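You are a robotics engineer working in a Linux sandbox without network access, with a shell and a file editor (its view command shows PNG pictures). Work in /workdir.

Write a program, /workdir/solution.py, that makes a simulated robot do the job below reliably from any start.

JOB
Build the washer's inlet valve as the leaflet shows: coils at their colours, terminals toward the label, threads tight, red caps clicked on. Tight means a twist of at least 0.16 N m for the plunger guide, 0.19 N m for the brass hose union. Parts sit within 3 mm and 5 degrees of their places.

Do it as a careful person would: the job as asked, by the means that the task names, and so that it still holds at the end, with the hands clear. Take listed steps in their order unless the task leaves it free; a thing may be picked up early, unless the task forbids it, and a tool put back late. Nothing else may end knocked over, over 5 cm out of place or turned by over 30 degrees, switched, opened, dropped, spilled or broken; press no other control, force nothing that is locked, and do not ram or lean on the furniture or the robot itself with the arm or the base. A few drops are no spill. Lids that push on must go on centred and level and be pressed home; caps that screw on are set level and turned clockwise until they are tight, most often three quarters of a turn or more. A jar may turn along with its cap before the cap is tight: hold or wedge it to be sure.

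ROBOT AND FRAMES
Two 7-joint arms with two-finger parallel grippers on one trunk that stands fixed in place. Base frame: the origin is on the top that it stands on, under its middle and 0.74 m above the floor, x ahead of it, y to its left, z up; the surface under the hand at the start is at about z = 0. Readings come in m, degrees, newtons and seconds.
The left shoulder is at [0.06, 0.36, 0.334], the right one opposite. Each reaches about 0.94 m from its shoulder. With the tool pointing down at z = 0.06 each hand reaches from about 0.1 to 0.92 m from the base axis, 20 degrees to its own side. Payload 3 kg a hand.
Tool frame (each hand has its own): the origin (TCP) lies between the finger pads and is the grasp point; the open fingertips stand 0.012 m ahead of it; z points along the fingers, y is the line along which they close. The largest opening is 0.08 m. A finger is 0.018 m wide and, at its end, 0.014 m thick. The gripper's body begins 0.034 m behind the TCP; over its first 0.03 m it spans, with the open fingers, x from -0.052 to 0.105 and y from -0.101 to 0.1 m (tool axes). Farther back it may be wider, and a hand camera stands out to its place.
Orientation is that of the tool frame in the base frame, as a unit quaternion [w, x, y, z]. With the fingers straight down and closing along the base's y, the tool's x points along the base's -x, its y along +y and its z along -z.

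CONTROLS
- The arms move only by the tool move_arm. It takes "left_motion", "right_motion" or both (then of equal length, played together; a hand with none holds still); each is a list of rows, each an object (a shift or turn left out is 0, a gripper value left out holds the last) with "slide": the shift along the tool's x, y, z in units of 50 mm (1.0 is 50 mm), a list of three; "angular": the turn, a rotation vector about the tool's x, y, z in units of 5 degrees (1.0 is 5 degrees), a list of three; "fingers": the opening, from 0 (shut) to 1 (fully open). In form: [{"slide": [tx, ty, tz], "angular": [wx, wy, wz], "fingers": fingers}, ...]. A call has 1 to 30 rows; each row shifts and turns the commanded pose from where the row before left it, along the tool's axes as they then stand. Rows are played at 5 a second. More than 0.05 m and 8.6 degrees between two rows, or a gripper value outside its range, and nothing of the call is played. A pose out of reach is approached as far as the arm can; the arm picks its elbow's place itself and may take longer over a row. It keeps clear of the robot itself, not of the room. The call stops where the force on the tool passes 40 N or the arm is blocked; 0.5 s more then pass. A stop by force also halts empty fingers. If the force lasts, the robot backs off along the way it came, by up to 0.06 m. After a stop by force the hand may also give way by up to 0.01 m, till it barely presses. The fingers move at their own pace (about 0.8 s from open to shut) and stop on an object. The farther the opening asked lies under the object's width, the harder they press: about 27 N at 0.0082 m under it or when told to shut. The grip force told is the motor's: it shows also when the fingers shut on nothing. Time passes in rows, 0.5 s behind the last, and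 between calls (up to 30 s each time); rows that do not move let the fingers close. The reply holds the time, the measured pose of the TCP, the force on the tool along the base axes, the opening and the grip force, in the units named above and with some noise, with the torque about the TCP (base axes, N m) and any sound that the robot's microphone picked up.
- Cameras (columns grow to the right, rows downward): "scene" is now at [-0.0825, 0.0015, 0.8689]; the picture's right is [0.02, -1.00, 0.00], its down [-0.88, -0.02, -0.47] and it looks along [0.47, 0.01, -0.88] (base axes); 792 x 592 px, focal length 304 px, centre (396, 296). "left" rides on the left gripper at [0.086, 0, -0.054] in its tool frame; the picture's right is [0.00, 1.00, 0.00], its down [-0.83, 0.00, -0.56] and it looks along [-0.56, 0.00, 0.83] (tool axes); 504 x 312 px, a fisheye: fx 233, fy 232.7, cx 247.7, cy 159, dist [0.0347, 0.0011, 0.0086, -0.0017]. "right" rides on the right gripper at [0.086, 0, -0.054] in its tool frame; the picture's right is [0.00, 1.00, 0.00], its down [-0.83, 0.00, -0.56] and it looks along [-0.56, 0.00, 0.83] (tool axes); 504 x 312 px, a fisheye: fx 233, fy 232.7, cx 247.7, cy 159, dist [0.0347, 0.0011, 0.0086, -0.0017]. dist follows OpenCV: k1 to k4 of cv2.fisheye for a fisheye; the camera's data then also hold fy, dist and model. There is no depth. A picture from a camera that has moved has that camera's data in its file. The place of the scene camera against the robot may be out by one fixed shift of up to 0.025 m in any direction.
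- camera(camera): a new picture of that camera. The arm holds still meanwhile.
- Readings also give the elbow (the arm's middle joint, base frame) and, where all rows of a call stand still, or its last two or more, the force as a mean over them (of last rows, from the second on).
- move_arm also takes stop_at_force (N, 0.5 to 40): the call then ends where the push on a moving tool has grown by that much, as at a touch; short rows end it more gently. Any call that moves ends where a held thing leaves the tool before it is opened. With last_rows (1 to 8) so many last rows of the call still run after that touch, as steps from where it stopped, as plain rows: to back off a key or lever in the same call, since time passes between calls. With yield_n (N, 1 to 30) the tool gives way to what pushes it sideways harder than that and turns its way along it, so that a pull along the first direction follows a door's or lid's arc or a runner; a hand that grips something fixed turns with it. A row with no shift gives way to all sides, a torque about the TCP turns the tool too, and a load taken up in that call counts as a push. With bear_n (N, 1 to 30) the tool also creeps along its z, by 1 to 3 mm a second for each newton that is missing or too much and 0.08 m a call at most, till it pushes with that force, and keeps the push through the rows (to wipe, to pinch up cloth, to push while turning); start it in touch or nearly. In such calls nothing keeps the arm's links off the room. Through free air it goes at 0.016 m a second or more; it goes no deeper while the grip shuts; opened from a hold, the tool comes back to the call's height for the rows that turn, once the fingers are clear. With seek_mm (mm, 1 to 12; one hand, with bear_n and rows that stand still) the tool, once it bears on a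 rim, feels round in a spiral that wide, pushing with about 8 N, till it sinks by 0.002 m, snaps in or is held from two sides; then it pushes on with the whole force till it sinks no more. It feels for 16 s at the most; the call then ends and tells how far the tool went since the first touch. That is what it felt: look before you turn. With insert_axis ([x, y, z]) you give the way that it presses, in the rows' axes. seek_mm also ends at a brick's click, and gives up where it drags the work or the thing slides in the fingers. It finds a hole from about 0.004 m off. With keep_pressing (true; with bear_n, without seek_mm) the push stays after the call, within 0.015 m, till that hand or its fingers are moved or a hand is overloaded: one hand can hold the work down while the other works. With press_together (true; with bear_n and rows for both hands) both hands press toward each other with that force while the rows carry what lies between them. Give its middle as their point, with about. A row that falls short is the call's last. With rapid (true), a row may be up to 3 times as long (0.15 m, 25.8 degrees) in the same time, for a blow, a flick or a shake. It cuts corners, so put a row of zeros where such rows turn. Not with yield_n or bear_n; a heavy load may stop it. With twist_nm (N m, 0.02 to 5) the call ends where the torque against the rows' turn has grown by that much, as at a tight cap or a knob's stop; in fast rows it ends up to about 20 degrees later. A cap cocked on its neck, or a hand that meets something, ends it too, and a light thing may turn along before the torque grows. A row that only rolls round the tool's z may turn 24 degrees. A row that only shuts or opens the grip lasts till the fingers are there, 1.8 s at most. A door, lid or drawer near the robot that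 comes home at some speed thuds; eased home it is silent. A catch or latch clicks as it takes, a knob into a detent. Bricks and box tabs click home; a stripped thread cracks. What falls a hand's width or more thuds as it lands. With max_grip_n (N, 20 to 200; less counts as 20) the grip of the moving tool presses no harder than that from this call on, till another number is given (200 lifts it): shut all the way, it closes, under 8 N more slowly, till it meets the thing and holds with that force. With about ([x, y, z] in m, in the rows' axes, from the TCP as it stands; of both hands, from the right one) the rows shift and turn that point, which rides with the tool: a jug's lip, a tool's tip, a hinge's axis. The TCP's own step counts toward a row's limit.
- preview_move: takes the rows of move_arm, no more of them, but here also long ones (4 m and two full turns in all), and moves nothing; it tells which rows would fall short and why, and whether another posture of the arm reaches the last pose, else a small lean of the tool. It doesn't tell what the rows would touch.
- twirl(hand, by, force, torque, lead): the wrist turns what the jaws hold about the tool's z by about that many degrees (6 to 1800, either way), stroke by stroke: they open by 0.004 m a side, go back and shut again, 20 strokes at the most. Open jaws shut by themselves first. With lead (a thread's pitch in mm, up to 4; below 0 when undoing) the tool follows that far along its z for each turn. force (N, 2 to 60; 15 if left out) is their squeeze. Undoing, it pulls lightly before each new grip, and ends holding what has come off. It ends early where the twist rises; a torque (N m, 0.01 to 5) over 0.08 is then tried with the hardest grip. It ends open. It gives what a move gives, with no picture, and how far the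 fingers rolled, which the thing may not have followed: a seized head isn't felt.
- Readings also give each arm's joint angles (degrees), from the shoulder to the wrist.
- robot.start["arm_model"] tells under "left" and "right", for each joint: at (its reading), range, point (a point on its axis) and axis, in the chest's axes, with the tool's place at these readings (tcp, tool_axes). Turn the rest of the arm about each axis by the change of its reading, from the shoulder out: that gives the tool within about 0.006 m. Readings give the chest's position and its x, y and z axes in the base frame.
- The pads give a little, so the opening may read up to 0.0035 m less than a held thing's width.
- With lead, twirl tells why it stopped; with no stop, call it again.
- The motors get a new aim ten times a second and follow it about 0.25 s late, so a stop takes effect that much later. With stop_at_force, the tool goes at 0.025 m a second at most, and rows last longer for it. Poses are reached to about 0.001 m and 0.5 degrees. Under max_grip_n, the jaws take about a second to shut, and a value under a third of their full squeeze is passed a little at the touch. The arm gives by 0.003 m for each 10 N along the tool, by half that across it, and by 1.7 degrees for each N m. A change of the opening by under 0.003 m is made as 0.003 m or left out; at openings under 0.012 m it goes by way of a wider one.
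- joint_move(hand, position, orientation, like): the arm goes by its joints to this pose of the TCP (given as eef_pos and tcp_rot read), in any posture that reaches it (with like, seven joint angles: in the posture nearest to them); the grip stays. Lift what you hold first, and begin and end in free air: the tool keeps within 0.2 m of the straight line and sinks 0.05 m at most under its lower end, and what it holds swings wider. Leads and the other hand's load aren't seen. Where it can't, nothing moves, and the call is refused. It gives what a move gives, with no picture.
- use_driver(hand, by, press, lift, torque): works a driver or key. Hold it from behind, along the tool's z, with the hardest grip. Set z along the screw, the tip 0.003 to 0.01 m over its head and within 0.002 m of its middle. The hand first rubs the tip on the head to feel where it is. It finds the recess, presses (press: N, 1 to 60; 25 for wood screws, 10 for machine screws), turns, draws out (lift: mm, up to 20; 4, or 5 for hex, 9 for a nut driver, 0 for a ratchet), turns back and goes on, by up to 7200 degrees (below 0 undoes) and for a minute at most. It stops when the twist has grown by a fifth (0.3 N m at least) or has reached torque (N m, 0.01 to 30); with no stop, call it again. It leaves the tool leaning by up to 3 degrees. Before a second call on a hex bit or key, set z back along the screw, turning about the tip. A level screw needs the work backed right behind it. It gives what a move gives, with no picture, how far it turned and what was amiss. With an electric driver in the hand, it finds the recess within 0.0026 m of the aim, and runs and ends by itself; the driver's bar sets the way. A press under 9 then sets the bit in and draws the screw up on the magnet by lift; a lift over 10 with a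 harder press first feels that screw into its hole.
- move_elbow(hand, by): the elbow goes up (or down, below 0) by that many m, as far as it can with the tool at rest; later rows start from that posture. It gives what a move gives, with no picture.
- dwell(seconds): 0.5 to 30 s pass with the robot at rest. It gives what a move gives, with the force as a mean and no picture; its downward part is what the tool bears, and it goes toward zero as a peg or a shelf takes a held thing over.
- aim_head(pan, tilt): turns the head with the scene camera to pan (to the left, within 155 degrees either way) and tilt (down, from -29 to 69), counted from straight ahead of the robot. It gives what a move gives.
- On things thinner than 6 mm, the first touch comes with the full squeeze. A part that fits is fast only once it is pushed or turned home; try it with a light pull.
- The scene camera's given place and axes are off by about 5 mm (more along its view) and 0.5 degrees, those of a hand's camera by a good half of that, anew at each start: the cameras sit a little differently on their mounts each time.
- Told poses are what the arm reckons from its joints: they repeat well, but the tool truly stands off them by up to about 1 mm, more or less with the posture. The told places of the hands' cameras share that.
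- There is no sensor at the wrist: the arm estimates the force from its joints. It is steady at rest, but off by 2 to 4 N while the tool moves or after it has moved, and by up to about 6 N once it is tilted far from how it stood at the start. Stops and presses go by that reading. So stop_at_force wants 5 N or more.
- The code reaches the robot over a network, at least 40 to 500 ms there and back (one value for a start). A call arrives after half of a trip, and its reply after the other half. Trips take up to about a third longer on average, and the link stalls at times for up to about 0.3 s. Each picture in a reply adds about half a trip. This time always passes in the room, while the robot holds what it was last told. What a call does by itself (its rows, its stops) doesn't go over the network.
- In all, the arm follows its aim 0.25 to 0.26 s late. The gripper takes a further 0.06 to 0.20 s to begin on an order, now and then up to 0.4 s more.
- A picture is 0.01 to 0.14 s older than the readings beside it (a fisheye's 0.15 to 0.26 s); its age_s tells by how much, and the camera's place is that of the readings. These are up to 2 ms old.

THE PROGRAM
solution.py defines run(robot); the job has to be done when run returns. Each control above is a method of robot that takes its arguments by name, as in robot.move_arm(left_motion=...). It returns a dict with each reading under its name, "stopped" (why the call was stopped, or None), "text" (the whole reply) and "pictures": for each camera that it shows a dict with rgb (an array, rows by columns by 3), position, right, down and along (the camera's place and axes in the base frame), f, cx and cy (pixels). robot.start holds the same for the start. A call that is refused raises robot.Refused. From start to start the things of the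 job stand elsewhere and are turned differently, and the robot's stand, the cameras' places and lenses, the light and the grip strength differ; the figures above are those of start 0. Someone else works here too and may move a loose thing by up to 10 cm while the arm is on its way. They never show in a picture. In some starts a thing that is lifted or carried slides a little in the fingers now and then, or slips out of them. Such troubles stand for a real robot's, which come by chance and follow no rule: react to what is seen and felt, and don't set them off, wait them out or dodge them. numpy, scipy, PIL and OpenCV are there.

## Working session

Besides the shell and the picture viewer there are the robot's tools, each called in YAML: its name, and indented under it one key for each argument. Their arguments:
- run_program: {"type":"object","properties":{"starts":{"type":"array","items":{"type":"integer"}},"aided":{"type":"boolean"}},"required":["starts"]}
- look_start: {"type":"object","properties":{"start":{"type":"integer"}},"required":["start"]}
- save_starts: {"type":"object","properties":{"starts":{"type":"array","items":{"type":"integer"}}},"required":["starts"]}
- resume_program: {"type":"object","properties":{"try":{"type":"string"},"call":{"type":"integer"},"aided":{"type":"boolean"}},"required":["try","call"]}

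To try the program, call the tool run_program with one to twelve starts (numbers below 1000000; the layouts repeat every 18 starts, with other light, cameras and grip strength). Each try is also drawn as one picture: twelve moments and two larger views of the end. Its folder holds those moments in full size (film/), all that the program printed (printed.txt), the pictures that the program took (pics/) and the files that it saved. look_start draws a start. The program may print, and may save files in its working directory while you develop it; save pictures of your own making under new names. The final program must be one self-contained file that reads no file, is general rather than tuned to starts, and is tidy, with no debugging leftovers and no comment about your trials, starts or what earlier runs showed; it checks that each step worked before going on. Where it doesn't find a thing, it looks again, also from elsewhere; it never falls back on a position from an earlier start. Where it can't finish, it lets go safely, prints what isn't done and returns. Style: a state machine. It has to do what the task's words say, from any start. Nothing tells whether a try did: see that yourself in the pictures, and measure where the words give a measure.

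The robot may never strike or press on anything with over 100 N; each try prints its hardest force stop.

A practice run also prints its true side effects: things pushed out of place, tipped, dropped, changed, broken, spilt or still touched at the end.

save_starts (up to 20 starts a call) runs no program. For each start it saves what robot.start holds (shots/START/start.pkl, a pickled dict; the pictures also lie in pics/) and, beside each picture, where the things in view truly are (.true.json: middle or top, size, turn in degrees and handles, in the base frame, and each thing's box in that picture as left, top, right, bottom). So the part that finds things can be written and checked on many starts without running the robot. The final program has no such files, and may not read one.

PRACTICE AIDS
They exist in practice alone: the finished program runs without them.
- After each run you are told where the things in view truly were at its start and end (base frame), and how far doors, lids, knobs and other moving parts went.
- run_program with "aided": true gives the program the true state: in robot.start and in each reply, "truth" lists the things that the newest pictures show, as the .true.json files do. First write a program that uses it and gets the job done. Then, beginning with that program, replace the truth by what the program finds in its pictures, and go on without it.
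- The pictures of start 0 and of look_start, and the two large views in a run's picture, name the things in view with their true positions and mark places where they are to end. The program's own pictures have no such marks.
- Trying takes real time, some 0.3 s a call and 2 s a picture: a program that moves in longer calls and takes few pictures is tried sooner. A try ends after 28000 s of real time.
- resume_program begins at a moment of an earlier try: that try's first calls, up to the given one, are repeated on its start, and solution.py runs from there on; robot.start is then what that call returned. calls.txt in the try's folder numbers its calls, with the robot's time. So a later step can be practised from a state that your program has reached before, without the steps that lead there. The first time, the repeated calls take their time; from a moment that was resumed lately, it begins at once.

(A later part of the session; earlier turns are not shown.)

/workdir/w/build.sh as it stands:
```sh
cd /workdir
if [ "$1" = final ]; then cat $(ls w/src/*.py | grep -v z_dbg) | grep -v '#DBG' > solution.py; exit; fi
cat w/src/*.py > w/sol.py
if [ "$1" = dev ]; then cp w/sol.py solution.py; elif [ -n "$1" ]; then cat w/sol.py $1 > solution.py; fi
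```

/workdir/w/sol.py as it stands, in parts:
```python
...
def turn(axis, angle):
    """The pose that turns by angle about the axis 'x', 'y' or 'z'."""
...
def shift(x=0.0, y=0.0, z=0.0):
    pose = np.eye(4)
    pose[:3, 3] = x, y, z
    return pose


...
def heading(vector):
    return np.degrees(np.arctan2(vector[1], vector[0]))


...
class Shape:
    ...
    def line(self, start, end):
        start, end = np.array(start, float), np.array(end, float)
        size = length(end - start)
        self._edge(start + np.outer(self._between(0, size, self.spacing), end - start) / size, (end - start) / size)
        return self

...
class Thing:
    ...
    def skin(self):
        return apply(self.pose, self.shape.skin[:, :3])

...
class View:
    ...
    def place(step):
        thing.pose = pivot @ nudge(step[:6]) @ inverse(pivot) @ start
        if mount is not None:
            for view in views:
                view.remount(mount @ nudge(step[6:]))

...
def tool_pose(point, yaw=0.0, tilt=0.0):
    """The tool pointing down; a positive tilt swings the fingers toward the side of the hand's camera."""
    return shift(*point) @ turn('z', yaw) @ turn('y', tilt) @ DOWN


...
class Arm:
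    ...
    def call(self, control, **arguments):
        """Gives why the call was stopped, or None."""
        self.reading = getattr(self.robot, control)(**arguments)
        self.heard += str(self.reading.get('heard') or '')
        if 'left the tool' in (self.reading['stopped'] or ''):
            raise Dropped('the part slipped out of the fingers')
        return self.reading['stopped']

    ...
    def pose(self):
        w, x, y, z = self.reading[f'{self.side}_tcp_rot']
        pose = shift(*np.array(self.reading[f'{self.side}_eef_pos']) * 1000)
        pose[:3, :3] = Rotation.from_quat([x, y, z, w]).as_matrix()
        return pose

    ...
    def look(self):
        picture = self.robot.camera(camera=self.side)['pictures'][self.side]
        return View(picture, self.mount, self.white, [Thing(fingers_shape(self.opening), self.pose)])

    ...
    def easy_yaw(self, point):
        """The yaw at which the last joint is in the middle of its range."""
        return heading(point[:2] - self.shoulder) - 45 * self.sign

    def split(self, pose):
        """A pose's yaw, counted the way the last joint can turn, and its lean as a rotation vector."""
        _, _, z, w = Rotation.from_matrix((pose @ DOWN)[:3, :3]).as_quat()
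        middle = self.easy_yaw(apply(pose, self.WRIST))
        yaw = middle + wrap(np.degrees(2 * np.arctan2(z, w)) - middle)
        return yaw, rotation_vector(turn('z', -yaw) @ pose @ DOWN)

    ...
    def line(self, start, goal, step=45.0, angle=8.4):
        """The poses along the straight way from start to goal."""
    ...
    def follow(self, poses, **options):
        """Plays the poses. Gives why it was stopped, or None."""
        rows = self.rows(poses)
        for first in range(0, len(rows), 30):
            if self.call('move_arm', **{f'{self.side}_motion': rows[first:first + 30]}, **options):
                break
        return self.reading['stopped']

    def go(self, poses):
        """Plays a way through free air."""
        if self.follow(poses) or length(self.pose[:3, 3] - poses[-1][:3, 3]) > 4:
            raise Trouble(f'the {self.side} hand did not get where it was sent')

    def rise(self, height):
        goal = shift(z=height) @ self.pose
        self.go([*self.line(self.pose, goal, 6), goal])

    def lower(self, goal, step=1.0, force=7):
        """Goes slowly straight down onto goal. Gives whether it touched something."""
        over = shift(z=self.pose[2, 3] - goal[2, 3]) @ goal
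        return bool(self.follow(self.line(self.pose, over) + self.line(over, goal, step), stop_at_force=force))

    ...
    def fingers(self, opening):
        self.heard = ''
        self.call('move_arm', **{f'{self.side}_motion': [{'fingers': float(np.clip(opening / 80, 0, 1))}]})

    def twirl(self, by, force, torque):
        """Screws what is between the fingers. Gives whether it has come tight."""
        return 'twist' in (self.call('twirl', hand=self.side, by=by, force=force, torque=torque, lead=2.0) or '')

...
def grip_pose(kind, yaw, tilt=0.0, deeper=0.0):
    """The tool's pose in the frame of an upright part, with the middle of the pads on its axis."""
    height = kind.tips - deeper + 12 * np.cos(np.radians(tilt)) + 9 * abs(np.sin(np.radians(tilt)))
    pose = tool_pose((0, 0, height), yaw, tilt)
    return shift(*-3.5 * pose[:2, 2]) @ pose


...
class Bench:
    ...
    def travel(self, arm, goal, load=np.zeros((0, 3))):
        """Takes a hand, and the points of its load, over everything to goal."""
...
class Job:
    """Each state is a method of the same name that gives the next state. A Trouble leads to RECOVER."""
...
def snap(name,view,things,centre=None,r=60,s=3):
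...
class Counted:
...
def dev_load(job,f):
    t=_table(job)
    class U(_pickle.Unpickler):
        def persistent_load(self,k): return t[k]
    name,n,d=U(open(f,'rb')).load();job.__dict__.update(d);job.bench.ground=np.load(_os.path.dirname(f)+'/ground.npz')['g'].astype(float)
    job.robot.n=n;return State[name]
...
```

```bash
cd /workdir; ls runs | tail -8; for s in 10 1; do echo ==== $s; cat runs/030_start$s/log.txt | cut -c1-220 | tail -90; done
```

```text
026_start1
027_start1
028_start1
029_start1
030_start1
030_start10
030_start15
030_start8
==== 10
   aim [ 0. -0.] [ 0.1 -0.2 -0. ]
   touch -0.77 [-0.4  0.3] [2.0, 0.3, -1.7] True 
   check 0.78 [ 0.4  0.3 -1.1]
== [111] diaphragm t246 right cost 41 at [280.2 350.4   4. ] yaw 0>30 tilt 0 aside 0 to [364.5 101.2  46. ] q3 -22.60
   valve view 0.45 [361.5  96.7]
   valve view 0.51 [365.   94.2]
   valve view 0.36 [370.   97.7]
   valve view 0.43 [369.  104.2]
   valve view 0.43 [363.5 104.7]
calibrated right [364.7 100.1] -0.05 [3.1 2.7 1.6 0.1 0.5 0.3]
   locate [(0.8, array([-0.3, -1.2,  0. ,  0. ,  0. ,  0. ]))] ragm:0.70 nger:0.00 nger:0.22
   grasp 0.69 refit [-0.6  0.1  0.9  0.   0.   0. ] off [-1.3  0.3  0.3  0.1  0.2  0.1]
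   width 12.80 1.60
   in hand 0.32 [ 0.3 -0.3  0.5 -0.  -1.5  0. ] [ 0.8 -0.3  0.5]
   in hand 0.23 [ 0.3 -0.1  0.3 -0.   0.2  0. ] [ 0.3 -0.1  0.3]
   valve [ 0.1 -0.2  0.1  0.   0.   0.1]
   aim [ 0.5 -0.1] [-0.3  0.1  0.1]
   touch -0.46 [-0.7  0.6] [-0.9, 0.0, 1.0] True 
   check 0.85 [-0.3  0.4  0. ]
== [153] diaphragm t327 right cost 16 at [326.  351.1   4. ] yaw 45>60 tilt 0 aside 0 to [364.7  43.2  46. ] q3 68.60
   locate [(0.83, array([ 0. , -1.3,  0. ,  0. ,  0. ,  0. ]))] nger:0.18 nger:0.23 nger:0.28 iter:0.00
   grasp 0.58 refit [-0.5 -0.5  1.   0.   0.   0. ] off [ 0.1 -0.7  1.1  0.1 -0.1 -0.3]
   width 11.50 3.20
   in hand 0.31 [-0.1 -0.1 -0.2  0.  -0.7 -0. ] [ 0.2 -0.  -0.2]
   in hand 0.20 [-0.1  0.3 -0.1 -0.   1.5 -0. ] [-0.6 -0.2 -0.1]
   valve [ 0.1 -0.4  0.1  0.   0.   0. ]
   aim [-0.5 -0.2] [ 0.2 -0.2 -0. ]
   touch 1.67 [ 0.5 -0.4] [-0.3, -0.5, 0.1] True 
   seek -0.73 [ 1.8 -2.1] stopped in row 10 (right hand): it sank and bears again, or is held from two sides; the commanded pose is now the measured one  {'the right tool went since the first touch': [0.0012, -0.0016, -0
   check 0.72 [ 0.5 -0.2 -0.3]
== [176] plunger t369 right cost 0 at [351.1 285.6   4. ] yaw 60>60 tilt 0 aside 0 to [364.4 159.2  51. ] q3 72.10
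   locate [(0.44, array([ 0.1, -1.5,  0. ,  0. ,  0. ,  0. ]))] nger:0.28 nger:0.35 iter:0.60
   grasp 0.54 refit [-0.3 -0.2  0.4  0.   0.   0. ] off [ 0.6 -0.2  1.8 -0.2 -0.4 -0.3]
   width 9.30 24.30
   in hand 0.61 [-0.1  0.2 -0.4  0.  -1.2 -0. ] [ 0.1  0.6 -0.4]
   in hand 0.48 [ 0.   0.1  0.1 -0.  -0.  -0. ] [-0.   0.1  0.1]
   valve [ 0.3 -0.2 -0.   0.   0.   0.1]
   aim [-0.5 -0.3] [-0.2  0.  -0.2]
   touch -0.29 [-0.5  0.2] [1.4, 0.7, 0.4] True 
   check 0.62 [-0.5  0.1 -0.9]
== [198] plunger t405 right cost 1 at [400.7 286.3   4. ] yaw 45>45 tilt 0 aside 0 to [364.5 101.2  51. ] q3 69.60
   locate [(0.5, array([-0.5, -1.7,  0. ,  0. ,  0. ,  0. ]))] nger:0.19 iter:0.68 iner:0.40 nion:0.37
   grasp 0.49 refit [-0.2 -0.3  0.6  0.   0.   0. ] off [-0.6 -0.   0.1  0.3 -0.   0.3]
   width 9.00 23.60
   in hand 0.28 [-0.2  0.1 -0.3  0.  -0.8  0. ] [ 0.1  0.2 -0.3]
   in hand 0.52 [ 0.2  0.6  0.2  0.  -0.4 -0. ] [-0.1  0.7  0.2]
   valve [-0.  -0.4  0.1  0.   0.   0.1]
   aim [-0.9  0.2] [ 0.4 -0.  -0. ]
   touch -0.19 [-0.4 -0.4] [-0.3, 0.5, 0.5] True 
   check 0.68 [-0.1 -0.1 -0.6]
== [220] plunger t440 right cost 1 at [301.4 284.9   4. ] yaw 75>75 tilt 0 aside 0 to [364.7  43.2  51. ] q3 71.10
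   locate [(0.45, array([-0.7, -1.4,  0. ,  0. ,  0. ,  0. ]))] 
   grasp 0.51 refit [ 0.  -0.2  0.2  0.   0.   0. ] off [ 0.3 -0.2  1.  -0.2  0.   0.1]
   width 9.30 24.00
   in hand 0.59 [-0.1  0.3 -0.3  0.  -1.2 -0. ] [-0.2  0.6 -0.3]
   in hand 0.49 [ 0.2 -0.2  0.3 -0.   0.3 -0. ] [ 0.2 -0.1  0.3]
   valve [ 0.3 -0.4  0.1  0.   0.   0. ]
   aim [-0.3 -0.7] [ 0.1 -0.1 -0.1]
   touch -0.51 [-0.6 -0.1] [0.7, -0.9, 1.4] True 
   check 0.67 [-0.5 -0.2 -0.8]
== [242] plunger guide t475 right cost 0 at [ 340.3 -140.5    4. ] yaw 75>75 tilt 0 aside 0 to [364.4 159.2  49. ] q3 75.90
   locate [(0.27, array([-0.3, -2.7,  0. ,  0. ,  0. ,  0. ]))] uide:0.09 coil:0.16 coil:0.29  cap:0.34  cap:0.45
   grasp 0.24 refit [0.1 0.1 0.  0.  0.  0. ] off [-0.3  0.   0.7 -0.3  0.   0.4]
   width 15.40 21.50
   in hand 0.31 [ 0.2  0.5  0.1  0.  -2.  -0. ] [-0.   1.9  0.2]
   in hand 0.30 [ 0.1  0.   0.2 -0.  -0.9  0. ] [0.2 0.9 0.2]
   valve [ 0.1 -0.2  0.1  0.   0.   0. ]
   aim [-0.4 -0.5] [ 0.1 -0.2  0.2]
   touch 2.51 [-0.3 -1.1] [0.2, 1.1, 0.6] True 
   seek -2.39 [-0.1 -0.7] stopped in row 10 (right hand): it sank and bears again, or is held from two sides; the commanded pose is now the measured one  {'the right tool went since the first touch': [0.0001, 0.0003, -0.
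   check 0.29 [ 0.3  0.4 -2.5]
[266]
   twirl 1080.00 False -3.12
   twirl 1728.00 True -3.12
   twirl 2279.00 False -3.32
   twirl 2888.00 False -3.62
!! SCREW: the plunger guide does not come tight
[277]
[278]
   plunger guide 0.05@412,347 0.04@252,363 0.04@410,364 0.04@443,370
   plunger guide 0.06@190,-143 0.05@388,-238 0.04@320,-222 0.04@347,-182
== [297] plunger guide t857 right cost 21 at [ 277.7 -126.1    4. ] yaw 0>0 tilt 0 aside 0 to [364.4 159.2  49. ] q3 102.70
   locate [(0.29, array([-2.7, -2.5,  0. ,  0. ,  0. ,  0. ]))] uide:0.23 coil:0.34 coil:0.42
   grasp 0.34 refit [ 0.5 -0.  -0.2  0.   0.   0. ] off [ 0.3 -0.  -0.7  0.1 -0.   0.3]
   width 15.40 22.50
   in hand 0.27 [-0.4 -0.   0.   0.  -1.5 -0. ] [ 0.8 -0.   0. ]
   in hand 0.00 [-0.3 -0.3 -0.2  0.  -0.2 -0. ] [-0.1 -0.3 -0.2]
!! INSERT: the plunger guide is not seen in the fingers
[312]
!! FINISH: the right hand did not get where it was sent
==== 1
   diaphragm 0.88@259,277 0.87@214,270 0.84@168,262 0.15@202,-200
   plunger 0.63@297,217 0.58@248,208 0.53@199,200 0.34@271,-224
   plunger guide 0.40@270,-227 0.38@334,-241 0.25@206,-213 0.12@172,258
   blue coil 0.67@276,-295 0.08@251,-292
   yellow coil 0.63@351,-311 0.13@339,-307
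   green coil 0.58@202,-279 0.10@201,-290
   red cap 0.61@401,-255 0.52@396,-315 0.15@314,288 0.13@406,-321
   flow limiter 0.77@311,286 0.11@352,-311 0.03@382,-311 0.03@356,285
   strainer 0.54@366,228 0.52@215,271 0.52@169,263 0.50@259,278
   hose union 0.43@363,295 0.12@344,-311 0.11@363,-316 0.11@356,286
survey ['blue', 'yellow', 'green'] [] 107.20
== [47] clamp bar t107 left cost 234 at [460.  11.  14.] yaw -90>-60 tilt 0 aside -7 to [178.2  19.1   0. ] q3 38.80
   locate [(0.91, array([-0. , -1.2,  0. ,  0. ,  0. , -0.1]))] 
   grasp 0.89 refit [ 0.1  0.2  0.4  0.   0.  -0. ] off [ 7.3  0.1 -0.7 -0.2  0.  -0. ]
   width 27.40 36.20
   in hand 0.86 [ 0.1  0.1  0.5 -0.  -0.4 -0.3] [ 0.1 -0.2  0.5]
   in hand 0.65 [-0.1 -0.7 -0.6 -0.  -0.1 -0. ] [-0.7  0.  -0.6]
   down [ 0.7 -0.7  0. ] [1.2, -0.5, 0.2] True
== [66] diaphragm t162 right cost 84 at [258.8 277.4   4. ] yaw 0>45 tilt 0 aside 0 to [364.2  57.2  46. ] q3 -16.60
   straightened [-43.1, -30.8, -0.8, 149.5, -0.8, 61.2, -3.1]
   valve view 0.52 [364.2  -0.8]
   valve view 0.52 [366.2  -1.8]
   valve view 0.39 [366.7  -1.3]
   valve view 0.40 [368.7   0.7]
   valve view 0.44 [366.2   2.7]
calibrated right [366.5   0.4] -0.00 [ 1.4  0.5  2.5 -0.1  0.   0.2]
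   locate [(0.84, array([1.4, 1.5, 0. , 0. , 0. , 0. ]))] ragm:0.41 ragm:0.52 nger:0.00 nger:0.16 nger:0.38 iter:0.30 nion:0.27
   grasp 0.66 refit [-0.6 -0.   0.8  0.   0.   0. ] off [-0.  -0.2  1.  -0.1  0.2 -0.1]
   width 12.30 1.80
   in hand 0.40 [-0.1 -0.1 -0.3 -0.   0.4 -0. ] [-0.2 -0.1 -0.3]
   in hand 0.26 [-0.2 -0.3 -0.2  0.  -1.1  0. ] [ 0.2 -0.3 -0.2]
   valve [-0.2  0.2  0.2  0.   0.   0.1]
   aim [-0.  -0.6] [-0.  -0.1 -0.2]
   touch -0.39 [-0.2  0.1] [1.0, 1.1, 0.0] True 
   check 0.81 [0.2 0.3 0.2]
== [110] diaphragm t246 left cost 168 at [213.6 269.9   4. ] yaw -30>-60 tilt 32 aside 0 to [364.2  -0.8  46. ] q3 -0.80
   locate [(0.87, array([ 0.3, -0.3,  0. ,  0. ,  0. ,  0. ]))] ragm:0.90 nger:0.00 nger:0.00 nger:0.00 iter:0.00
   grasp 0.70 refit [ 0.1 -0.2  0.   0.   0.   0. ] off [ 0.4 -0.8  0.1  0.  -0.2  0.2]
   width 12.60 1.90
   in hand 0.48 [ 0.1 -0.1 -0.1  0.   0.   0. ] [ 0.  -0.1 -0.1]
   in hand 0.40 [ 0.   0.1 -0.  -0.  -1.6  0. ] [ 0.5 -0.2 -0.1]
   valve [ 0.7 -0.8  0.2  0.   0.  -0.1]
   aim [ 0.3 -0.1] [-0.1  0.1 -0.4]
   touch -1.00 [-0.  -0.2] [0.6, 0.6, 5.0] False 
   check 0.78 [-0.4  0.  -0.5]
== [135] diaphragm t290 left cost 189 at [168.1 262.4   4. ] yaw -30>15 tilt 40 aside 0 to [364.2 -58.8  46. ] q3 36.70
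   preview 20 left hand would fall short: row 10, 11, 12 (row 10: the arm would meet the robot's body; short by 0.004 m and 0.0 degrees; another posture of the arm reaches the last pose)
   straightened [53.0, 7.9, -1.2, 105.2, -4.0, 99.7, -8.0]
   locate [] nger:0.00 nger:0.00
!! LOCATE: the diaphragm is no longer where it was
[143]
[144]
   diaphragm 0.88@239,245 0.07@130,291 0.07@380,333 0.03@201,189
== [154] diaphragm t318 right cost 50 at [239.2 245.3   4. ] yaw 60>60 tilt 0 aside 0 to [364.2 -58.8  46. ] q3 -13.60
   locate [(0.85, array([1.8, 1.9, 0. , 0. , 0. , 0. ]))] nger:0.11 nger:0.10 nger:0.33 iter:0.24
   grasp 0.60 refit [-0.5 -0.6  0.9  0.   0.   0. ] off [-1.  -0.7  0.8  0.   0.2 -0.1]
   width 13.40 3.50
   in hand 0.43 [ 0.2 -0.5  0.  -0.  -0.2  0. ] [ 0.6 -0.   0. ]
   in hand 0.36 [-0.2 -0.1 -0.2  0.   1.  -0. ] [-0.1 -0.5 -0.2]
   valve [-0.6  0.1  0.4  0.   0.   0.1]
   aim [0.2 0.7] [-0.3 -0.2  0.3]
   touch 0.23 [0.4 0.1] [-0.9, 1.4, 1.4] True 
   check 0.78 [ 0.5 -0.1 -0.1]
== [179] plunger t364 right cost 0 at [297.  216.7   4. ] yaw 60>60 tilt 0 aside 0 to [364.2  57.2  51. ] q3 37.70
   locate [(0.51, array([1.9, 2.3, 0. , 0. , 0. , 0. ]))] nger:0.14 nger:0.00 iter:0.26 iner:0.23 nion:0.30
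   grasp 0.55 refit [ 0.1  0.1 -0.   0.   0.   0. ] off [-0.5 -0.1 -0.9 -0.1  0.2  0.3]
   width 9.00 44.10
   in hand 0.57 [ 0.5 -0.7  0.7 -0.  -0.9 -0. ] [1.2 0.5 0.7]
   in hand 0.47 [ 0.  -0.1  0.1 -0.  -0.3 -0. ] [0.2 0.1 0.1]
   valve [-0.   0.   0.3  0.   0.   0.1]
   aim [-0.3  0.3] [ 0.2  0.1 -0.1]
   touch -0.62 [0.5 0. ] [1.3, 4.0, 3.2] False 
   check 0.55 [ 0.  -0.3 -0.7]
== [201] plunger t398 right cost 5 at [247.7 208.4   4. ] yaw 60>60 tilt 0 aside 0 to [364.2  -0.8  51. ] q3 38.00
   locate [(0.41, array([1.8, 1.8, 0. , 0. , 0. , 0. ]))] nger:0.29 iter:0.30
   grasp 0.53 refit [ 0.2 -0.   0.3  0.   0.   0. ] off [ 0.3  0.3  0.7 -0.2  0.1 -0.3]
   width 9.00 43.90
   in hand 0.67 [-0.1 -0.3 -0.2  0.  -0.5 -0. ] [ 0.4 -0.  -0.2]
   in hand 0.50 [ 0.1 -0.3  0.3  0.  -0.1 -0. ] [ 0.3 -0.   0.3]
   valve [-0.2  0.2  0.1  0.   0.   0.1]
   aim [ 0.3 -0.7] [ 0.3 -0.2  0.1]
   touch -0.26 [-0.2  0.2] [-0.1, -0.2, 1.6] True 
   check 0.62 [-0.2 -0.1 -0.7]
== [223] plunger t431 right cost 46 at [198.6 200.3   4. ] yaw 30>30 tilt 12 aside 0 to [364.2 -58.8  51. ] q3 40.60
   locate [(0.3, array([1.3, 1.7, 0. , 0. , 0. , 0. ]))] 
   grasp 0.11 refit [ 0.8 -0.4  0.1  0.   0.   0. ] off [ 0.7 -0.7 -0.6 -0.1 -0.   0.1]
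   width 8.40 44.40
   in hand 0.00 [-0.1 -0.4 -0.3  0.  -0.1  0. ] [ 0.2 -0.3 -0.3]
!! GRASP: the plunger is not seen in the fingers
[235]
```

```bash
cd /workdir; cat w/m.py; ls runs/030_start1 runs/030_start10 runs/030_start8 runs/030_start15| head -150; for s in 8 15; do echo ==== $s; cat runs/030_start$s/log.txt | cut -c1-220 | tail -14; done
```

```text
import sys,cv2,numpy as np,glob
def tile(ims,cols):
    h=max(i.shape[0] for i in ims);w=max(i.shape[1] for i in ims)
    t=[np.pad(i,((0,h-i.shape[0]+2),(0,w-i.shape[1]+2),(0,0))) for i in ims]
    while len(t)%cols: t.append(t[0]*0)
    return np.vstack([np.hstack(t[i:i+cols]) for i in range(0,len(t),cols)])
cols=int(sys.argv[1]);w=int(sys.argv[2])
ims=[cv2.imread(f) for f in sys.argv[3:]]
cv2.imwrite('/workdir/w/a.png',tile([cv2.resize(i,None,fx=w/i.shape[1],fy=w/i.shape[1],interpolation=cv2.INTER_AREA) for i in ims],cols))
runs/030_start1:
calls.txt
dbg_001_grasp.jpg
dbg_002_grasp.jpg
dbg_003_hover.jpg
dbg_004_check.jpg
dbg_005_grasp.jpg
dbg_006_hover.jpg
dbg_007_check.jpg
dbg_008_lost.jpg
dbg_009_grasp.jpg
dbg_010_hover.jpg
dbg_011_check.jpg
dbg_012_grasp.jpg
dbg_013_hover.jpg
dbg_014_check.jpg
dbg_015_grasp.jpg
dbg_016_hover.jpg
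dbg_017_check.jpg
dbg_018_grasp.jpg
dbg_019_gone.jpg
film
film.png
ground.npz
log.txt
pics
printed.txt
solution.py
st_110.pkl
st_135.pkl
st_143.pkl
st_144.pkl
st_154.pkl
st_179.pkl
st_201.pkl
st_223.pkl
st_235.pkl
st_47.pkl
st_66.pkl

runs/030_start10:
calls.txt
dbg_001_grasp.jpg
dbg_002_grasp.jpg
dbg_003_gone.jpg
dbg_004_grasp.jpg
dbg_005_hover.jpg
dbg_006_check.jpg
dbg_007_grasp.jpg
dbg_008_hover.jpg
dbg_009_check.jpg
dbg_010_grasp.jpg
dbg_011_hover.jpg
dbg_012_check.jpg
dbg_013_grasp.jpg
dbg_014_hover.jpg
dbg_015_check.jpg
dbg_016_grasp.jpg
dbg_017_hover.jpg
dbg_018_check.jpg
dbg_019_grasp.jpg
dbg_020_hover.jpg
dbg_021_check.jpg
dbg_022_grasp.jpg
dbg_023_hover.jpg
dbg_024_check.jpg
dbg_025_grasp.jpg
dbg_026_gone.jpg
film
film.png
ground.npz
log.txt
pics
printed.txt
solution.py
st_111.pkl
st_153.pkl
st_176.pkl
st_198.pkl
st_220.pkl
st_242.pkl
st_266.pkl
st_277.pkl
st_278.pkl
st_297.pkl
st_312.pkl
st_47.pkl
st_66.pkl
st_78.pkl
st_79.pkl
st_89.pkl

runs/030_start15:
calls.txt
dbg_001_grasp.jpg
dbg_002_grasp.jpg
dbg_003_hover.jpg
dbg_004_check.jpg
dbg_005_grasp.jpg
dbg_006_hover.jpg
dbg_007_check.jpg
dbg_008_grasp.jpg
dbg_009_hover.jpg
dbg_010_check.jpg
dbg_011_grasp.jpg
dbg_012_gone.jpg
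film
film.png
ground.npz
log.txt
pics
printed.txt
solution.py
st_116.pkl
st_138.pkl
st_150.pkl
st_52.pkl
st_71.pkl
st_94.pkl

runs/030_start8:
calls.txt
dbg_001_grasp.jpg
dbg_002_grasp.jpg
dbg_003_hover.jpg
dbg_004_check.jpg
dbg_005_grasp.jpg
dbg_006_hover.jpg
dbg_007_check.jpg
dbg_008_grasp.jpg
dbg_009_hover.jpg
dbg_010_check.jpg
dbg_011_grasp.jpg
dbg_012_gone.jpg
film
film.png
ground.npz
log.txt
pics
printed.txt
solution.py
st_131.pkl
st_156.pkl
st_168.pkl
st_47.pkl
st_66.pkl
st_88.pkl
==== 8
   width 12.80 1.50
   in hand 0.35 [ 0.4 -0.1  0.2  0.   0.5  0. ] [ 0.2 -0.1  0.2]
   in hand 0.28 [-0.3 -0.  -0.3  0.  -1.1  0. ] [ 0.1 -0.  -0.3]
   valve [ 0.9  0.6 -0.1  0.   0.  -0. ]
   aim [0.1 0.1] [-0.1  0.   0. ]
   touch -1.26 [ 0.2 -0.1] [-0.6, 0.4, -0.6] False 
   check 0.89 [-0.7  0.3 -0.2]
== [156] plunger t304 left cost 25 at [340.1 234.    4. ] yaw 0>0 tilt 12 aside 0 to [364.4  58.4  51. ] q3 49.80
   locate [(0.57, array([ 0.6, -0.1,  0. ,  0. ,  0. ,  0. ]))] nger:0.64 nger:0.68 iter:0.57 iner:0.56 nion:0.04
   grasp 0.17 refit [0.  0.1 0.  0.  0.  0. ] off [-0.   0.4 -0.2  0.   0.4  0.5]
   width 9.00 25.30
   in hand 0.00 [-0.1  0.2 -0.1 -0.   0.6 -0. ] [-0.4  0.2 -0.1]
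!! GRASP: the plunger is not seen in the fingers
[168]
==== 15
   in hand 0.37 [ 0.1  0.   0.1  0.  -1.2 -0. ] [0.3 0.4 0. ]
   in hand 0.27 [-0.4  0.1 -0.1  0.   0.1 -0. ] [-0.4 -0.3 -0.1]
   valve [ 1.   0.2 -0.2  0.   0.   0. ]
   aim [-0.1 -0.1] [ 0.2 -0.  -0.1]
   touch -1.30 [ 0.2 -0.1] [0.6, 0.8, 1.9] False 
   check 0.89 [ 0.  -0.5 -0.2]
== [138] plunger t280 right cost 43 at [ 333.5 -291.2    4. ] yaw 45>45 tilt 12 aside 0 to [ 365.4 -442.    51. ] q3 -73.20
   locate [(0.38, array([ 0.2, -0.3,  0. ,  0. ,  0. ,  0. ]))] nger:0.43 nger:0.47 iter:0.67 iner:0.20 nion:0.43
   grasp 0.24 refit [-0.3 -0.   0.7  0.   0.   0. ] off [ 0.3  0.2  1.4  0.1 -0.  -0.1]
   width 8.80 42.80
   in hand 0.08 [-0.1 -0.1 -0.1 -0.  -0.3  0. ] [ 0.1 -0.1 -0.1]
!! GRASP: the plunger is not seen in the fingers
[150]
   straightened [5.1, -43.5, -43.9, 147.7, -30.6, 69.5, 22.2]
```

```bash
cd /workdir; python3 w/m.py 4 363 runs/030_start1/dbg_01[89]* runs/030_start8/dbg_01[12]* runs/030_start15/dbg_01[12]* runs/030_start10/dbg_02[256]*  runs/030_start10/dbg_024* runs/030_start10/dbg_019*
```

```text
(no output)
```

View /workdir/w/a.png

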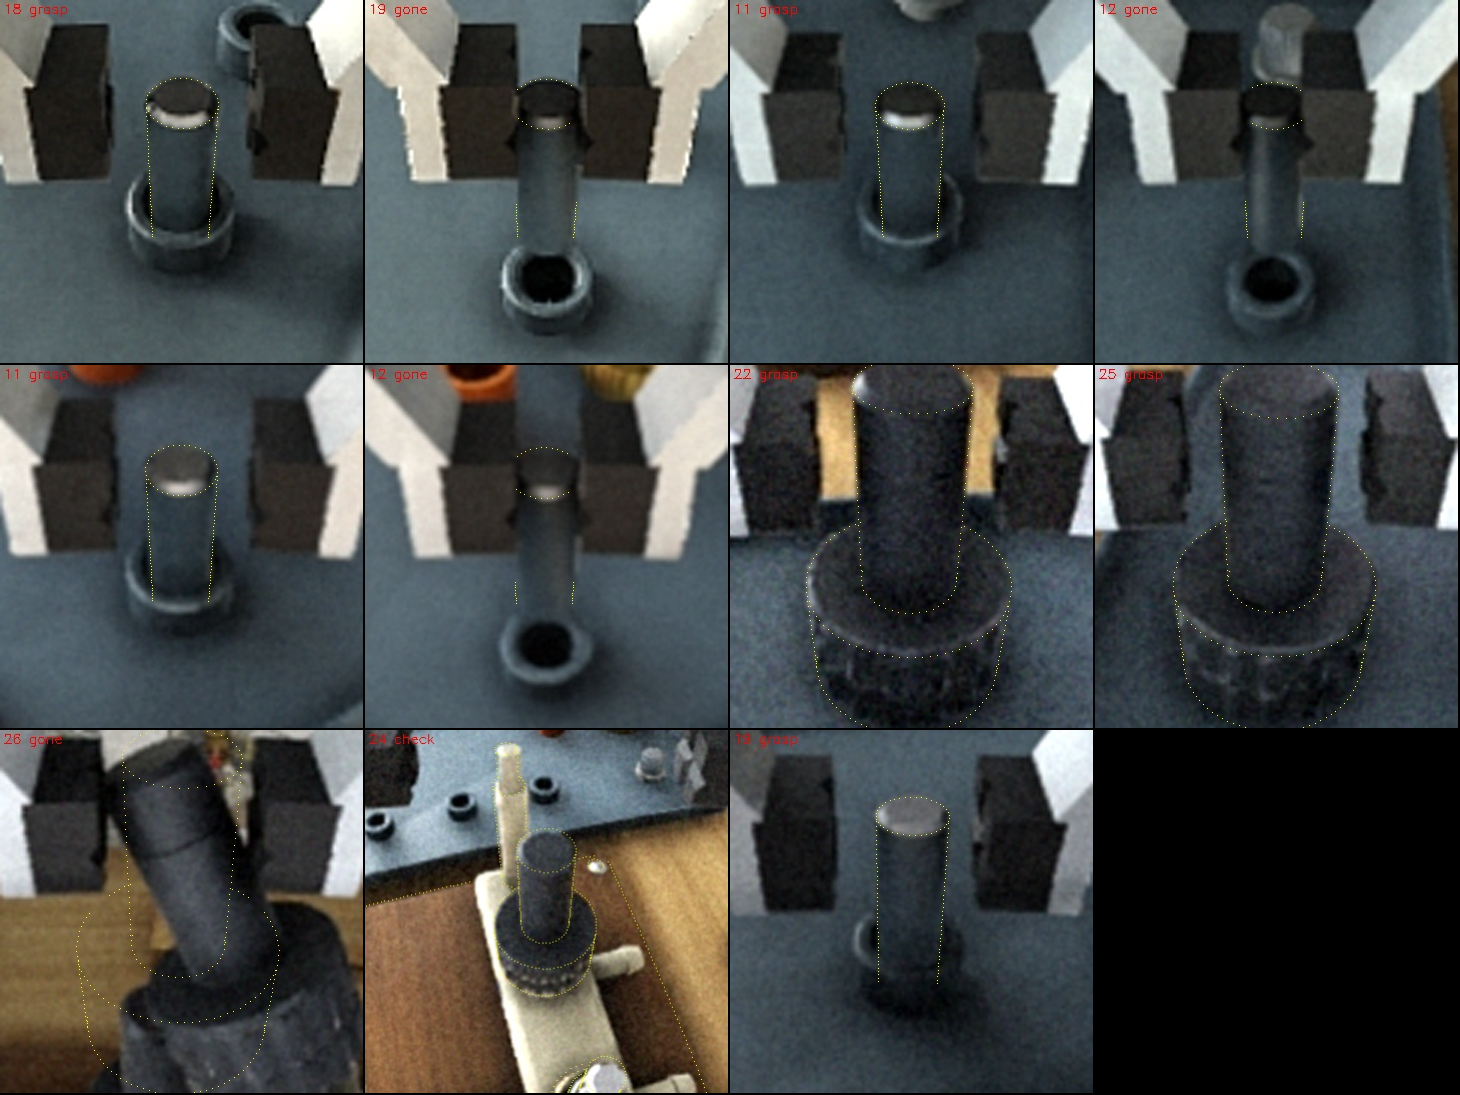

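```bash
cd /workdir; sed -n 262,282p runs/030_start10/calls.txt | cut -c1-260; cat runs/030_start10/printed.txt; cat > w/r_exp.py <<'E'
def run(robot):
    robot=Counted(robot);job=Job(robot);dev_load(job,'/workdir/runs/030_start10/st_266.pkl')
    for a in job.bench.arms: a.call('dwell',seconds=0.5)
    bench, arm, kind = job.bench, job.arm, job.place.kind
    seat = job.seat(job.place, kind.rest, job.valve)
    yaw = arm.easy_yaw(seat[:, 3]) - heading(seat[:, 0])
    grip = seat @ grip_pose(kind, yaw)
    arm.fingers(kind.width + 10)
    bench.travel(arm, shift(z=kind.shape.skin[:, 2].max() - kind.tips + 15) @ grip)
    arm.lower(shift(z=6) @ grip, 2.5, 8); arm.lower(grip)
    def tw(*a):
        arm.twirl(*a); r=arm.reading
        print(a,r['stopped'],r.get('fingers rolled'),r.get('strokes'),round(arm.pose[2,3]-grip[2,3],1),round(arm.split(arm.pose)[0]),r['right_torque'],r['time'],arm.heard)
        return r
    r=tw(1800,60,0.25);print(r['text'])
    r=tw(1800,60,0.25);print(r['text'][:400])
    for a in ((40,60,0.2),(40,60,0.25),(400,60,0.2),(400,60,0.25)): r=tw(*a)
    print(r['text'][:400])
    # by hand
    arm.go(arm.line(arm.pose, shift(z=arm.pose[2, 3] - grip[2, 3]) @ grip))
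    print(arm.reading['right_torque'])
    arm.fingers(0);print(arm.reading['right_torque'],arm.reading['right_grasp_force'],arm.opening)
    for i in range(8):
        arm.follow([arm.pose@turn('z',3)]+[arm.pose@turn('z',3)]*2)
        print(i,round(arm.split(arm.pose)[0],1),arm.reading['right_torque'],arm.reading['right_grasp_force'])
    arm.fingers(26);print(arm.reading['right_torque'])
E
bash w/build.sh w/r_exp.py
```

```text
262 518.3 s move_arm
263 520.0 s move_arm
264 522.6 s move_arm
265 524.0 s move_arm
266 524.2 s camera
267 525.9 s move_arm
268 526.2 s preview_move
269 529.0 s move_arm
270 532.4 s move_arm
271 534.6 s move_arm
272 602.1 s twirl
273 670.9 s twirl
274 673.3 s move_arm
275 680.5 s twirl
276 748.0 s twirl
277 818.1 s twirl
278 820.0 s move_arm
279 822.3 s move_arm
280 822.7 s preview_move
281 829.6 s move_arm
282 829.9 s camera
GRASP: the diaphragm is not seen in the fingers
SCREW: the plunger guide does not come tight
INSERT: the plunger guide is not seen in the fingers
FINISH: the right hand did not get where it was sent
Not done: plunger guide, plunger guide, plunger guide, blue coil, yellow coil, green coil, clamp bar, red cap, red cap, flow limiter, strainer, hose union
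```

resume_program:
  try: "030_start10"
  call: 266

```text
start 10: the program ran to its end; ended at 778 s after 24 calls; force stops 1, the hardest at 40 N; side effects: none; picture: runs/031_start10/film.png
truly, at the start (base frame, m): rubber diaphragm middle [0.28, 0.349, 0.011], turned 91.0 degrees; steel plunger middle [0.301, 0.284, 0.021], turned 91.0 degrees; blue coil middle [0.276, -0.196, 0.017], turned -94.0 degrees; rubber diaphragm middle [0.326, 0.35, 0.011], turned 91.0 degrees; steel plunger middle [0.351, 0.284, 0.021], turned 91.0 degrees; yellow coil middle [0.35, -0.21, 0.017], turned -108.0 degrees; rubber diaphragm middle [0.372, 0.351, 0.011], turned 91.0 degrees; steel plunger middle [0.401, 0.285, 0.021], turned 91.0 degrees; green coil middle [0.201, -0.179, 0.017], turned -98.0 degrees; clamp bar middle [0.471, 0.073, 0.017], turned -99.0 degrees; flow limiter middle [0.425, 0.351, 0.017], turned 91.0 degrees; mesh strainer middle [0.471, 0.286, 0.015], turned 91.0 degrees; plunger guide middle [0.212, -0.115, 0.033], turned 78.0 degrees; plunger guide middle [0.276, -0.128, 0.033], turned 78.0 degrees; plunger guide middle [0.341, -0.142, 0.033], turned 78.0 degrees; push cap middle [0.407, -0.156, 0.012], turned 78.0 degrees
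truly, at the end (base frame, m): rubber diaphragm middle [0.365, 0.1, 0.053], turned 122.0 degrees; steel plunger middle [0.365, 0.042, 0.068], turned 91.0 degrees; blue coil middle [0.276, -0.196, 0.017], turned -94.0 degrees; rubber diaphragm middle [0.365, 0.042, 0.053], turned 78.0 degrees; steel plunger middle [0.365, 0.157, 0.068], turned 89.0 degrees; yellow coil middle [0.35, -0.21, 0.017], turned -108.0 degrees; rubber diaphragm middle [0.365, 0.158, 0.053], turned 20.0 degrees; steel plunger middle [0.365, 0.1, 0.068], turned 91.0 degrees; green coil middle [0.201, -0.179, 0.017], turned -98.0 degrees; clamp bar middle [0.179, 0.048, 0.003], turned -60.0 degrees; flow limiter middle [0.425, 0.352, 0.017], turned 91.0 degrees; mesh strainer middle [0.471, 0.286, 0.015], turned 91.0 degrees; plunger guide middle [0.212, -0.115, 0.033], turned 78.0 degrees; plunger guide middle [0.276, -0.128, 0.033], turned 78.0 degrees; plunger guide middle [0.365, 0.158, 0.071], turned 86.0 degrees; push cap middle [0.407, -0.156, 0.012], turned 78.0 degrees
(1800, 60, 0.25) None 1070.0 7 -4.0 -66 [-0.13, -0.06, 0.12] 604.6 
time: 604.6
left_eef_pos: [0.33, 0.6207, 0.3288]
left_tcp_rot: [0.0, -0.341, 0.94, -0.001]
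left_wrist_force: [3.1, -1.8, -2.5]
left_mean force: [3.11, -1.87, -2.5]
left_torque: [0.09, 0.28, -0.05]
left_gripper_width: 0.0598
left_grasp_force: 0.1
left_joint angles: [-69.1, -33.0, 23.2, 148.8, 14.1, 62.9, -16.0]
left_elbow: [0.052, 0.2468, 0.6399]
right_eef_pos: [0.3657, 0.1576, 0.0941]
right_tcp_rot: [-0.002, 0.547, 0.837, -0.001]
right_wrist_force: [-0.6, 0.8, 0.0]
right_mean force: [-0.55, 0.68, 0.12]
right_torque: [-0.13, -0.06, 0.12]
right_gripper_width: 0.0256
right_grasp_force: 0.0
right_joint angles: [71.0, 29.9, -11.6, 115.7, 10.4, 35.4, 118.7]
right_elbow: [0.15, -0.1499, 0.5681]
chest position: [0.0, -0.0, 0.3341]
chest axes: [[1.0, 0.0, 0.0], [0.0, 1.0, 0.0], [0.0, 0.0, 1.0]]
head pan, tilt: [2.5, 63.3]
stops so far: 1, the hardest at 40 N
fingers rolled: 1070.0
strokes: 7
(1800, 60, 0.25) None 720.0 5 -5.2 -66 [-0.05, 0.03, 0.04] 666.5 
time: 666.5
left_eef_pos: [0.33, 0.6207, 0.3288]
left_tcp_rot: [0.0, -0.341, 0.94, -0.001]
left_wrist_force: [2.7, -1.7, -2.1]
left_mean force: [2.69, -1.81, -2.25]
left_torque: [0.09, 0.22, -0.11]
left_gripper_width: 0.0598
left_grasp_force: 0.1
left_joint angles: [-69.0, -33.0, 23.1, 148.8, 14.0, 62.9, -16.0]
left_elbow: [0.0509, 0.2469, 0.64]
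right_eef_pos: [0.3652, 0.1582, 0.0929]
right_tcp_ro
(40, 60, 0.2) None 40.0 2 -5.0 -58 [0.03, 0.03, -0.21] 689.5 
(40, 60, 0.25) None 40.0 1 -5.3 -43 [-0.05, 0.01, 0.09] 704.4 
(400, 60, 0.2) the twist at the wrist rose to the torque asked for 17.0 2 -5.0 117 [0.07, -0.09, 0.02] 726.5 
(400, 60, 0.25) None 400.0 4 -5.2 77 [-0.04, -0.13, 0.12] 762.8 
time: 762.8
left_eef_pos: [0.33, 0.6207, 0.3288]
left_tcp_rot: [0.0, -0.341, 0.94, -0.001]
left_wrist_force: [1.5, -0.5, -2.3]
left_mean force: [1.37, -0.49, -2.18]
left_torque: [-0.02, 0.11, -0.11]
left_gripper_width: 0.0598
left_grasp_force: 0.0
left_joint angles: [-68.9, -33.0, 23.1, 148.8, 14.0, 62.9, -15.9]
left_elbow: [0.0509, 0.2469, 0.64]
right_eef_pos: [0.3656, 0.1576, 0.0929]
right_tcp_r
[-0.03, 0.02, 0.15]
[-0.05, -0.12, 0.14] 24.3 15.4
0 101.4 [-0.01, -0.09, 0.13] 23.4
1 98.6 [-0.02, 0.0, 0.15] 23.4
2 95.5 [-0.1, -0.06, 0.17] 24.1
3 92.5 [-0.01, -0.11, 0.16] 24.6
4 89.4 [-0.18, -0.02, 0.12] 23.9
5 86.7 [-0.17, -0.03, 0.1] 24.3
6 83.4 [-0.07, -0.13, 0.07] 24.0
7 80.3 [-0.03, -0.08, 0.14] 24.2
[-0.07, -0.05, 0.06]
```

```bash
cd /workdir; cat > w/r_exp.py <<'E'
def run(robot):
    robot=Counted(robot);job=Job(robot);dev_load(job,'/workdir/runs/030_start10/st_266.pkl')
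    for a in job.bench.arms: a.call('dwell',seconds=0.5)
    bench, arm, kind = job.bench, job.arm, job.place.kind
    seat = job.seat(job.place, kind.rest, job.valve)
    yaw = arm.easy_yaw(seat[:, 3]) - heading(seat[:, 0])
    grip = seat @ grip_pose(kind, yaw)
    arm.fingers(kind.width + 10)
    bench.travel(arm, shift(z=kind.shape.skin[:, 2].max() - kind.tips + 15) @ grip)
    arm.lower(shift(z=6) @ grip, 2.5, 8); arm.lower(grip)
    def tr():
        r=robot.camera(camera='right');t=r['truth'];t=t['things'] if isinstance(t,dict) and 'things' in t else t
        for o in t:
            if 'guide' in str(o.get('name')) and abs(o['middle'][1]-0.158)<0.01: return {k:v for k,v in o.items() if k in('middle','turn','turn_deg','turned')} or o
    def tw(*a):
        arm.twirl(*a); r=arm.reading
        print(a,r['stopped'],r.get('fingers rolled'),r.get('strokes'),round(arm.pose[2,3]-grip[2,3],1),round(arm.split(arm.pose)[0]),r['time'],arm.heard,tr())
        return r
    print(robot.camera(camera='right')['truth'][0])
    for i in range(3): tw(720,60,0.25)
    for i in range(2): tw(90,60,0.4)
    arm.fingers(44)
    nut = job.seat(job.place, kind.home, job.valve)@tool_pose((0,0,14+12),90+30)
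    up=shift(z=20)@nut
    arm.go(arm.line(arm.pose,up))
    print(arm.lower(nut,1.5),arm.pose[2,3])
    snap('nut',arm.look(),[],None,s=2)
    for tq in (0.2,0.25,0.3,0.3,0.4,0.5,0.7):
        tw(60,60,tq)
        arm.go(arm.line(arm.pose,nut)+[nut])
    arm.rise(60)
E
bash w/build.sh w/r_exp.py
```

```text
(no output)
```

resume_program:
  try: "030_start10"
  call: 266
  aided: true

```text
start 10: the program crashed; ended at 592 s after 10 calls; force stops 0; side effects: none; picture: runs/032_start10/film.png
truly, at the start (base frame, m): rubber diaphragm middle [0.28, 0.349, 0.011], turned 91.0 degrees; steel plunger middle [0.301, 0.284, 0.021], turned 91.0 degrees; blue coil middle [0.276, -0.196, 0.017], turned -94.0 degrees; rubber diaphragm middle [0.326, 0.35, 0.011], turned 91.0 degrees; steel plunger middle [0.351, 0.284, 0.021], turned 91.0 degrees; yellow coil middle [0.35, -0.21, 0.017], turned -108.0 degrees; rubber diaphragm middle [0.372, 0.351, 0.011], turned 91.0 degrees; steel plunger middle [0.401, 0.285, 0.021], turned 91.0 degrees; green coil middle [0.201, -0.179, 0.017], turned -98.0 degrees; clamp bar middle [0.471, 0.073, 0.017], turned -99.0 degrees; flow limiter middle [0.425, 0.351, 0.017], turned 91.0 degrees; mesh strainer middle [0.471, 0.286, 0.015], turned 91.0 degrees; plunger guide middle [0.212, -0.115, 0.033], turned 78.0 degrees; plunger guide middle [0.276, -0.128, 0.033], turned 78.0 degrees; plunger guide middle [0.341, -0.142, 0.033], turned 78.0 degrees; push cap middle [0.407, -0.156, 0.012], turned 78.0 degrees
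truly, at the end (base frame, m): rubber diaphragm middle [0.365, 0.1, 0.053], turned 122.0 degrees; steel plunger middle [0.365, 0.042, 0.068], turned 91.0 degrees; blue coil middle [0.276, -0.196, 0.017], turned -94.0 degrees; rubber diaphragm middle [0.365, 0.042, 0.053], turned 78.0 degrees; yellow coil middle [0.35, -0.21, 0.017], turned -108.0 degrees; steel plunger middle [0.365, 0.1, 0.068], turned 91.0 degrees; green coil middle [0.201, -0.179, 0.017], turned -98.0 degrees; clamp bar middle [0.179, 0.048, 0.003], turned -60.0 degrees; flow limiter middle [0.425, 0.352, 0.017], turned 91.0 degrees; mesh strainer middle [0.471, 0.286, 0.015], turned 91.0 degrees; plunger guide middle [0.212, -0.115, 0.033], turned 78.0 degrees; plunger guide middle [0.276, -0.128, 0.033], turned 78.0 degrees; plunger guide middle [0.365, 0.158, 0.072], turned 77.0 degrees; push cap middle [0.407, -0.156, 0.012], turned 78.0 degrees; push cap middle [0.403, -0.216, 0.012], turned 78.0 degrees; brass hose union middle [0.477, 0.352, 0.032], turned 91.0 degrees
{'name': 'rubber diaphragm', 'centre': [0.365, 0.1, 0.053], 'size': [0.02, 0.02, 0.014], 'yaw': 122.0, 'tilt': 0, 'foot_top_z': [0.046, 0.06]}
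Traceback (most recent call last):
  File "solution.py", line 1577, in run
    for i in range(3): tw(720,60,0.25)
                       ~~^^^^^^^^^^^^^
  File "solution.py", line 1574, in tw
    print(a,r['stopped'],r.get('fingers rolled'),r.get('strokes'),round(arm.pose[2,3]-grip[2,3],1),round(arm.split(arm.pose)[0]),r['time'],arm.heard,tr())
                                                                                                                                                     ~~^^
  File "solution.py", line 1571, in tr
    if 'guide' in str(o.get('name')) and abs(o['middle'][1]-0.158)<0.01: return {k:v for k,v in o.items() if k in('middle','turn','turn_deg','turned')} or o
                                             ~^^^^^^^^^^
KeyError: 'middle'
```

```bash
cd /workdir; sed -i "s/abs(o\['middle'\]\[1\]-0.158)<0.01: return .*/abs(o['centre'][1]-0.158)<0.01: return o['yaw'],o['foot_top_z'][0],o['tilt']/" w/r_exp.py; bash w/build.sh w/r_exp.py
```

```text
(no output)
```

resume_program:
  try: "030_start10"
  call: 266
  aided: true

```text
start 10: the program ran to its end; ended at 837 s after 44 calls; force stops 0; side effects: none; picture: runs/033_start10/film.png
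truly, at the start (base frame, m): rubber diaphragm middle [0.28, 0.349, 0.011], turned 91.0 degrees; steel plunger middle [0.301, 0.284, 0.021], turned 91.0 degrees; blue coil middle [0.276, -0.196, 0.017], turned -94.0 degrees; rubber diaphragm middle [0.326, 0.35, 0.011], turned 91.0 degrees; steel plunger middle [0.351, 0.284, 0.021], turned 91.0 degrees; yellow coil middle [0.35, -0.21, 0.017], turned -108.0 degrees; rubber diaphragm middle [0.372, 0.351, 0.011], turned 91.0 degrees; steel plunger middle [0.401, 0.285, 0.021], turned 91.0 degrees; green coil middle [0.201, -0.179, 0.017], turned -98.0 degrees; clamp bar middle [0.471, 0.073, 0.017], turned -99.0 degrees; flow limiter middle [0.425, 0.351, 0.017], turned 91.0 degrees; mesh strainer middle [0.471, 0.286, 0.015], turned 91.0 degrees; plunger guide middle [0.212, -0.115, 0.033], turned 78.0 degrees; plunger guide middle [0.276, -0.128, 0.033], turned 78.0 degrees; plunger guide middle [0.341, -0.142, 0.033], turned 78.0 degrees; push cap middle [0.407, -0.156, 0.012], turned 78.0 degrees
truly, at the end (base frame, m): rubber diaphragm middle [0.365, 0.1, 0.053], turned 122.0 degrees; steel plunger middle [0.365, 0.042, 0.068], turned 91.0 degrees; blue coil middle [0.276, -0.196, 0.017], turned -94.0 degrees; rubber diaphragm middle [0.365, 0.042, 0.053], turned 78.0 degrees; yellow coil middle [0.35, -0.21, 0.017], turned -108.0 degrees; steel plunger middle [0.365, 0.1, 0.068], turned 91.0 degrees; green coil middle [0.201, -0.179, 0.017], turned -98.0 degrees; clamp bar middle [0.179, 0.048, 0.003], turned -60.0 degrees; flow limiter middle [0.425, 0.352, 0.017], turned 91.0 degrees; mesh strainer middle [0.471, 0.286, 0.015], turned 91.0 degrees; plunger guide middle [0.212, -0.115, 0.033], turned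 78.0 degrees; plunger guide middle [0.276, -0.128, 0.033], turned 78.0 degrees; plunger guide middle [0.365, 0.158, 0.071], turned 79.0 degrees; push cap middle [0.407, -0.156, 0.012], turned 78.0 degrees; push cap middle [0.403, -0.216, 0.012], turned 78.0 degrees; brass hose union middle [0.477, 0.352, 0.032], turned 91.0 degrees
{'name': 'rubber diaphragm', 'centre': [0.365, 0.1, 0.053], 'size': [0.02, 0.02, 0.014], 'yaw': 122.0, 'tilt': 0, 'foot_top_z': [0.046, 0.06]}
(720, 60, 0.25) None 720.0 6 -2.3 104 590.7  (77.0, 0.044, 0)
(720, 60, 0.25) None 720.0 6 -4.8 104 647.6  (89.0, 0.042, 0)
(720, 60, 0.25) None 720.0 6 -5.2 105 706.3  (87.0, 0.042, 0)
(90, 60, 0.4) None 90.0 2 -5.3 15 715.0  (87.0, 0.042, 0)
(90, 60, 0.4) None 90.0 2 -4.9 -75 724.6  (87.0, 0.042, 0)
False 67.5
(60, 60, 0.2) the twist at the wrist rose to the torque asked for 2.0 2 -30.3 117 749.1  (81.0, 0.042, 0)
(60, 60, 0.25) the twist at the wrist rose to the torque asked for 1.0 2 -30.4 114 764.4  (81.0, 0.042, 0)
(60, 60, 0.3) the twist at the wrist rose to the torque asked for 1.0 2 -30.4 117 779.2  (81.0, 0.042, 0)
(60, 60, 0.3) the twist at the wrist rose to the torque asked for 2.0 2 -30.5 113 794.4  (81.0, 0.042, 0)
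(60, 60, 0.4) the twist at the wrist rose to the torque asked for 21.0 2 -29.3 91 810.6  (79.0, 0.042, 0)
(60, 60, 0.5) None 60.0 1 -30.2 60 820.6  (79.0, 0.042, 0)
(60, 60, 0.7) None 60.0 1 -30.4 60 831.4  (79.0, 0.042, 0)
```

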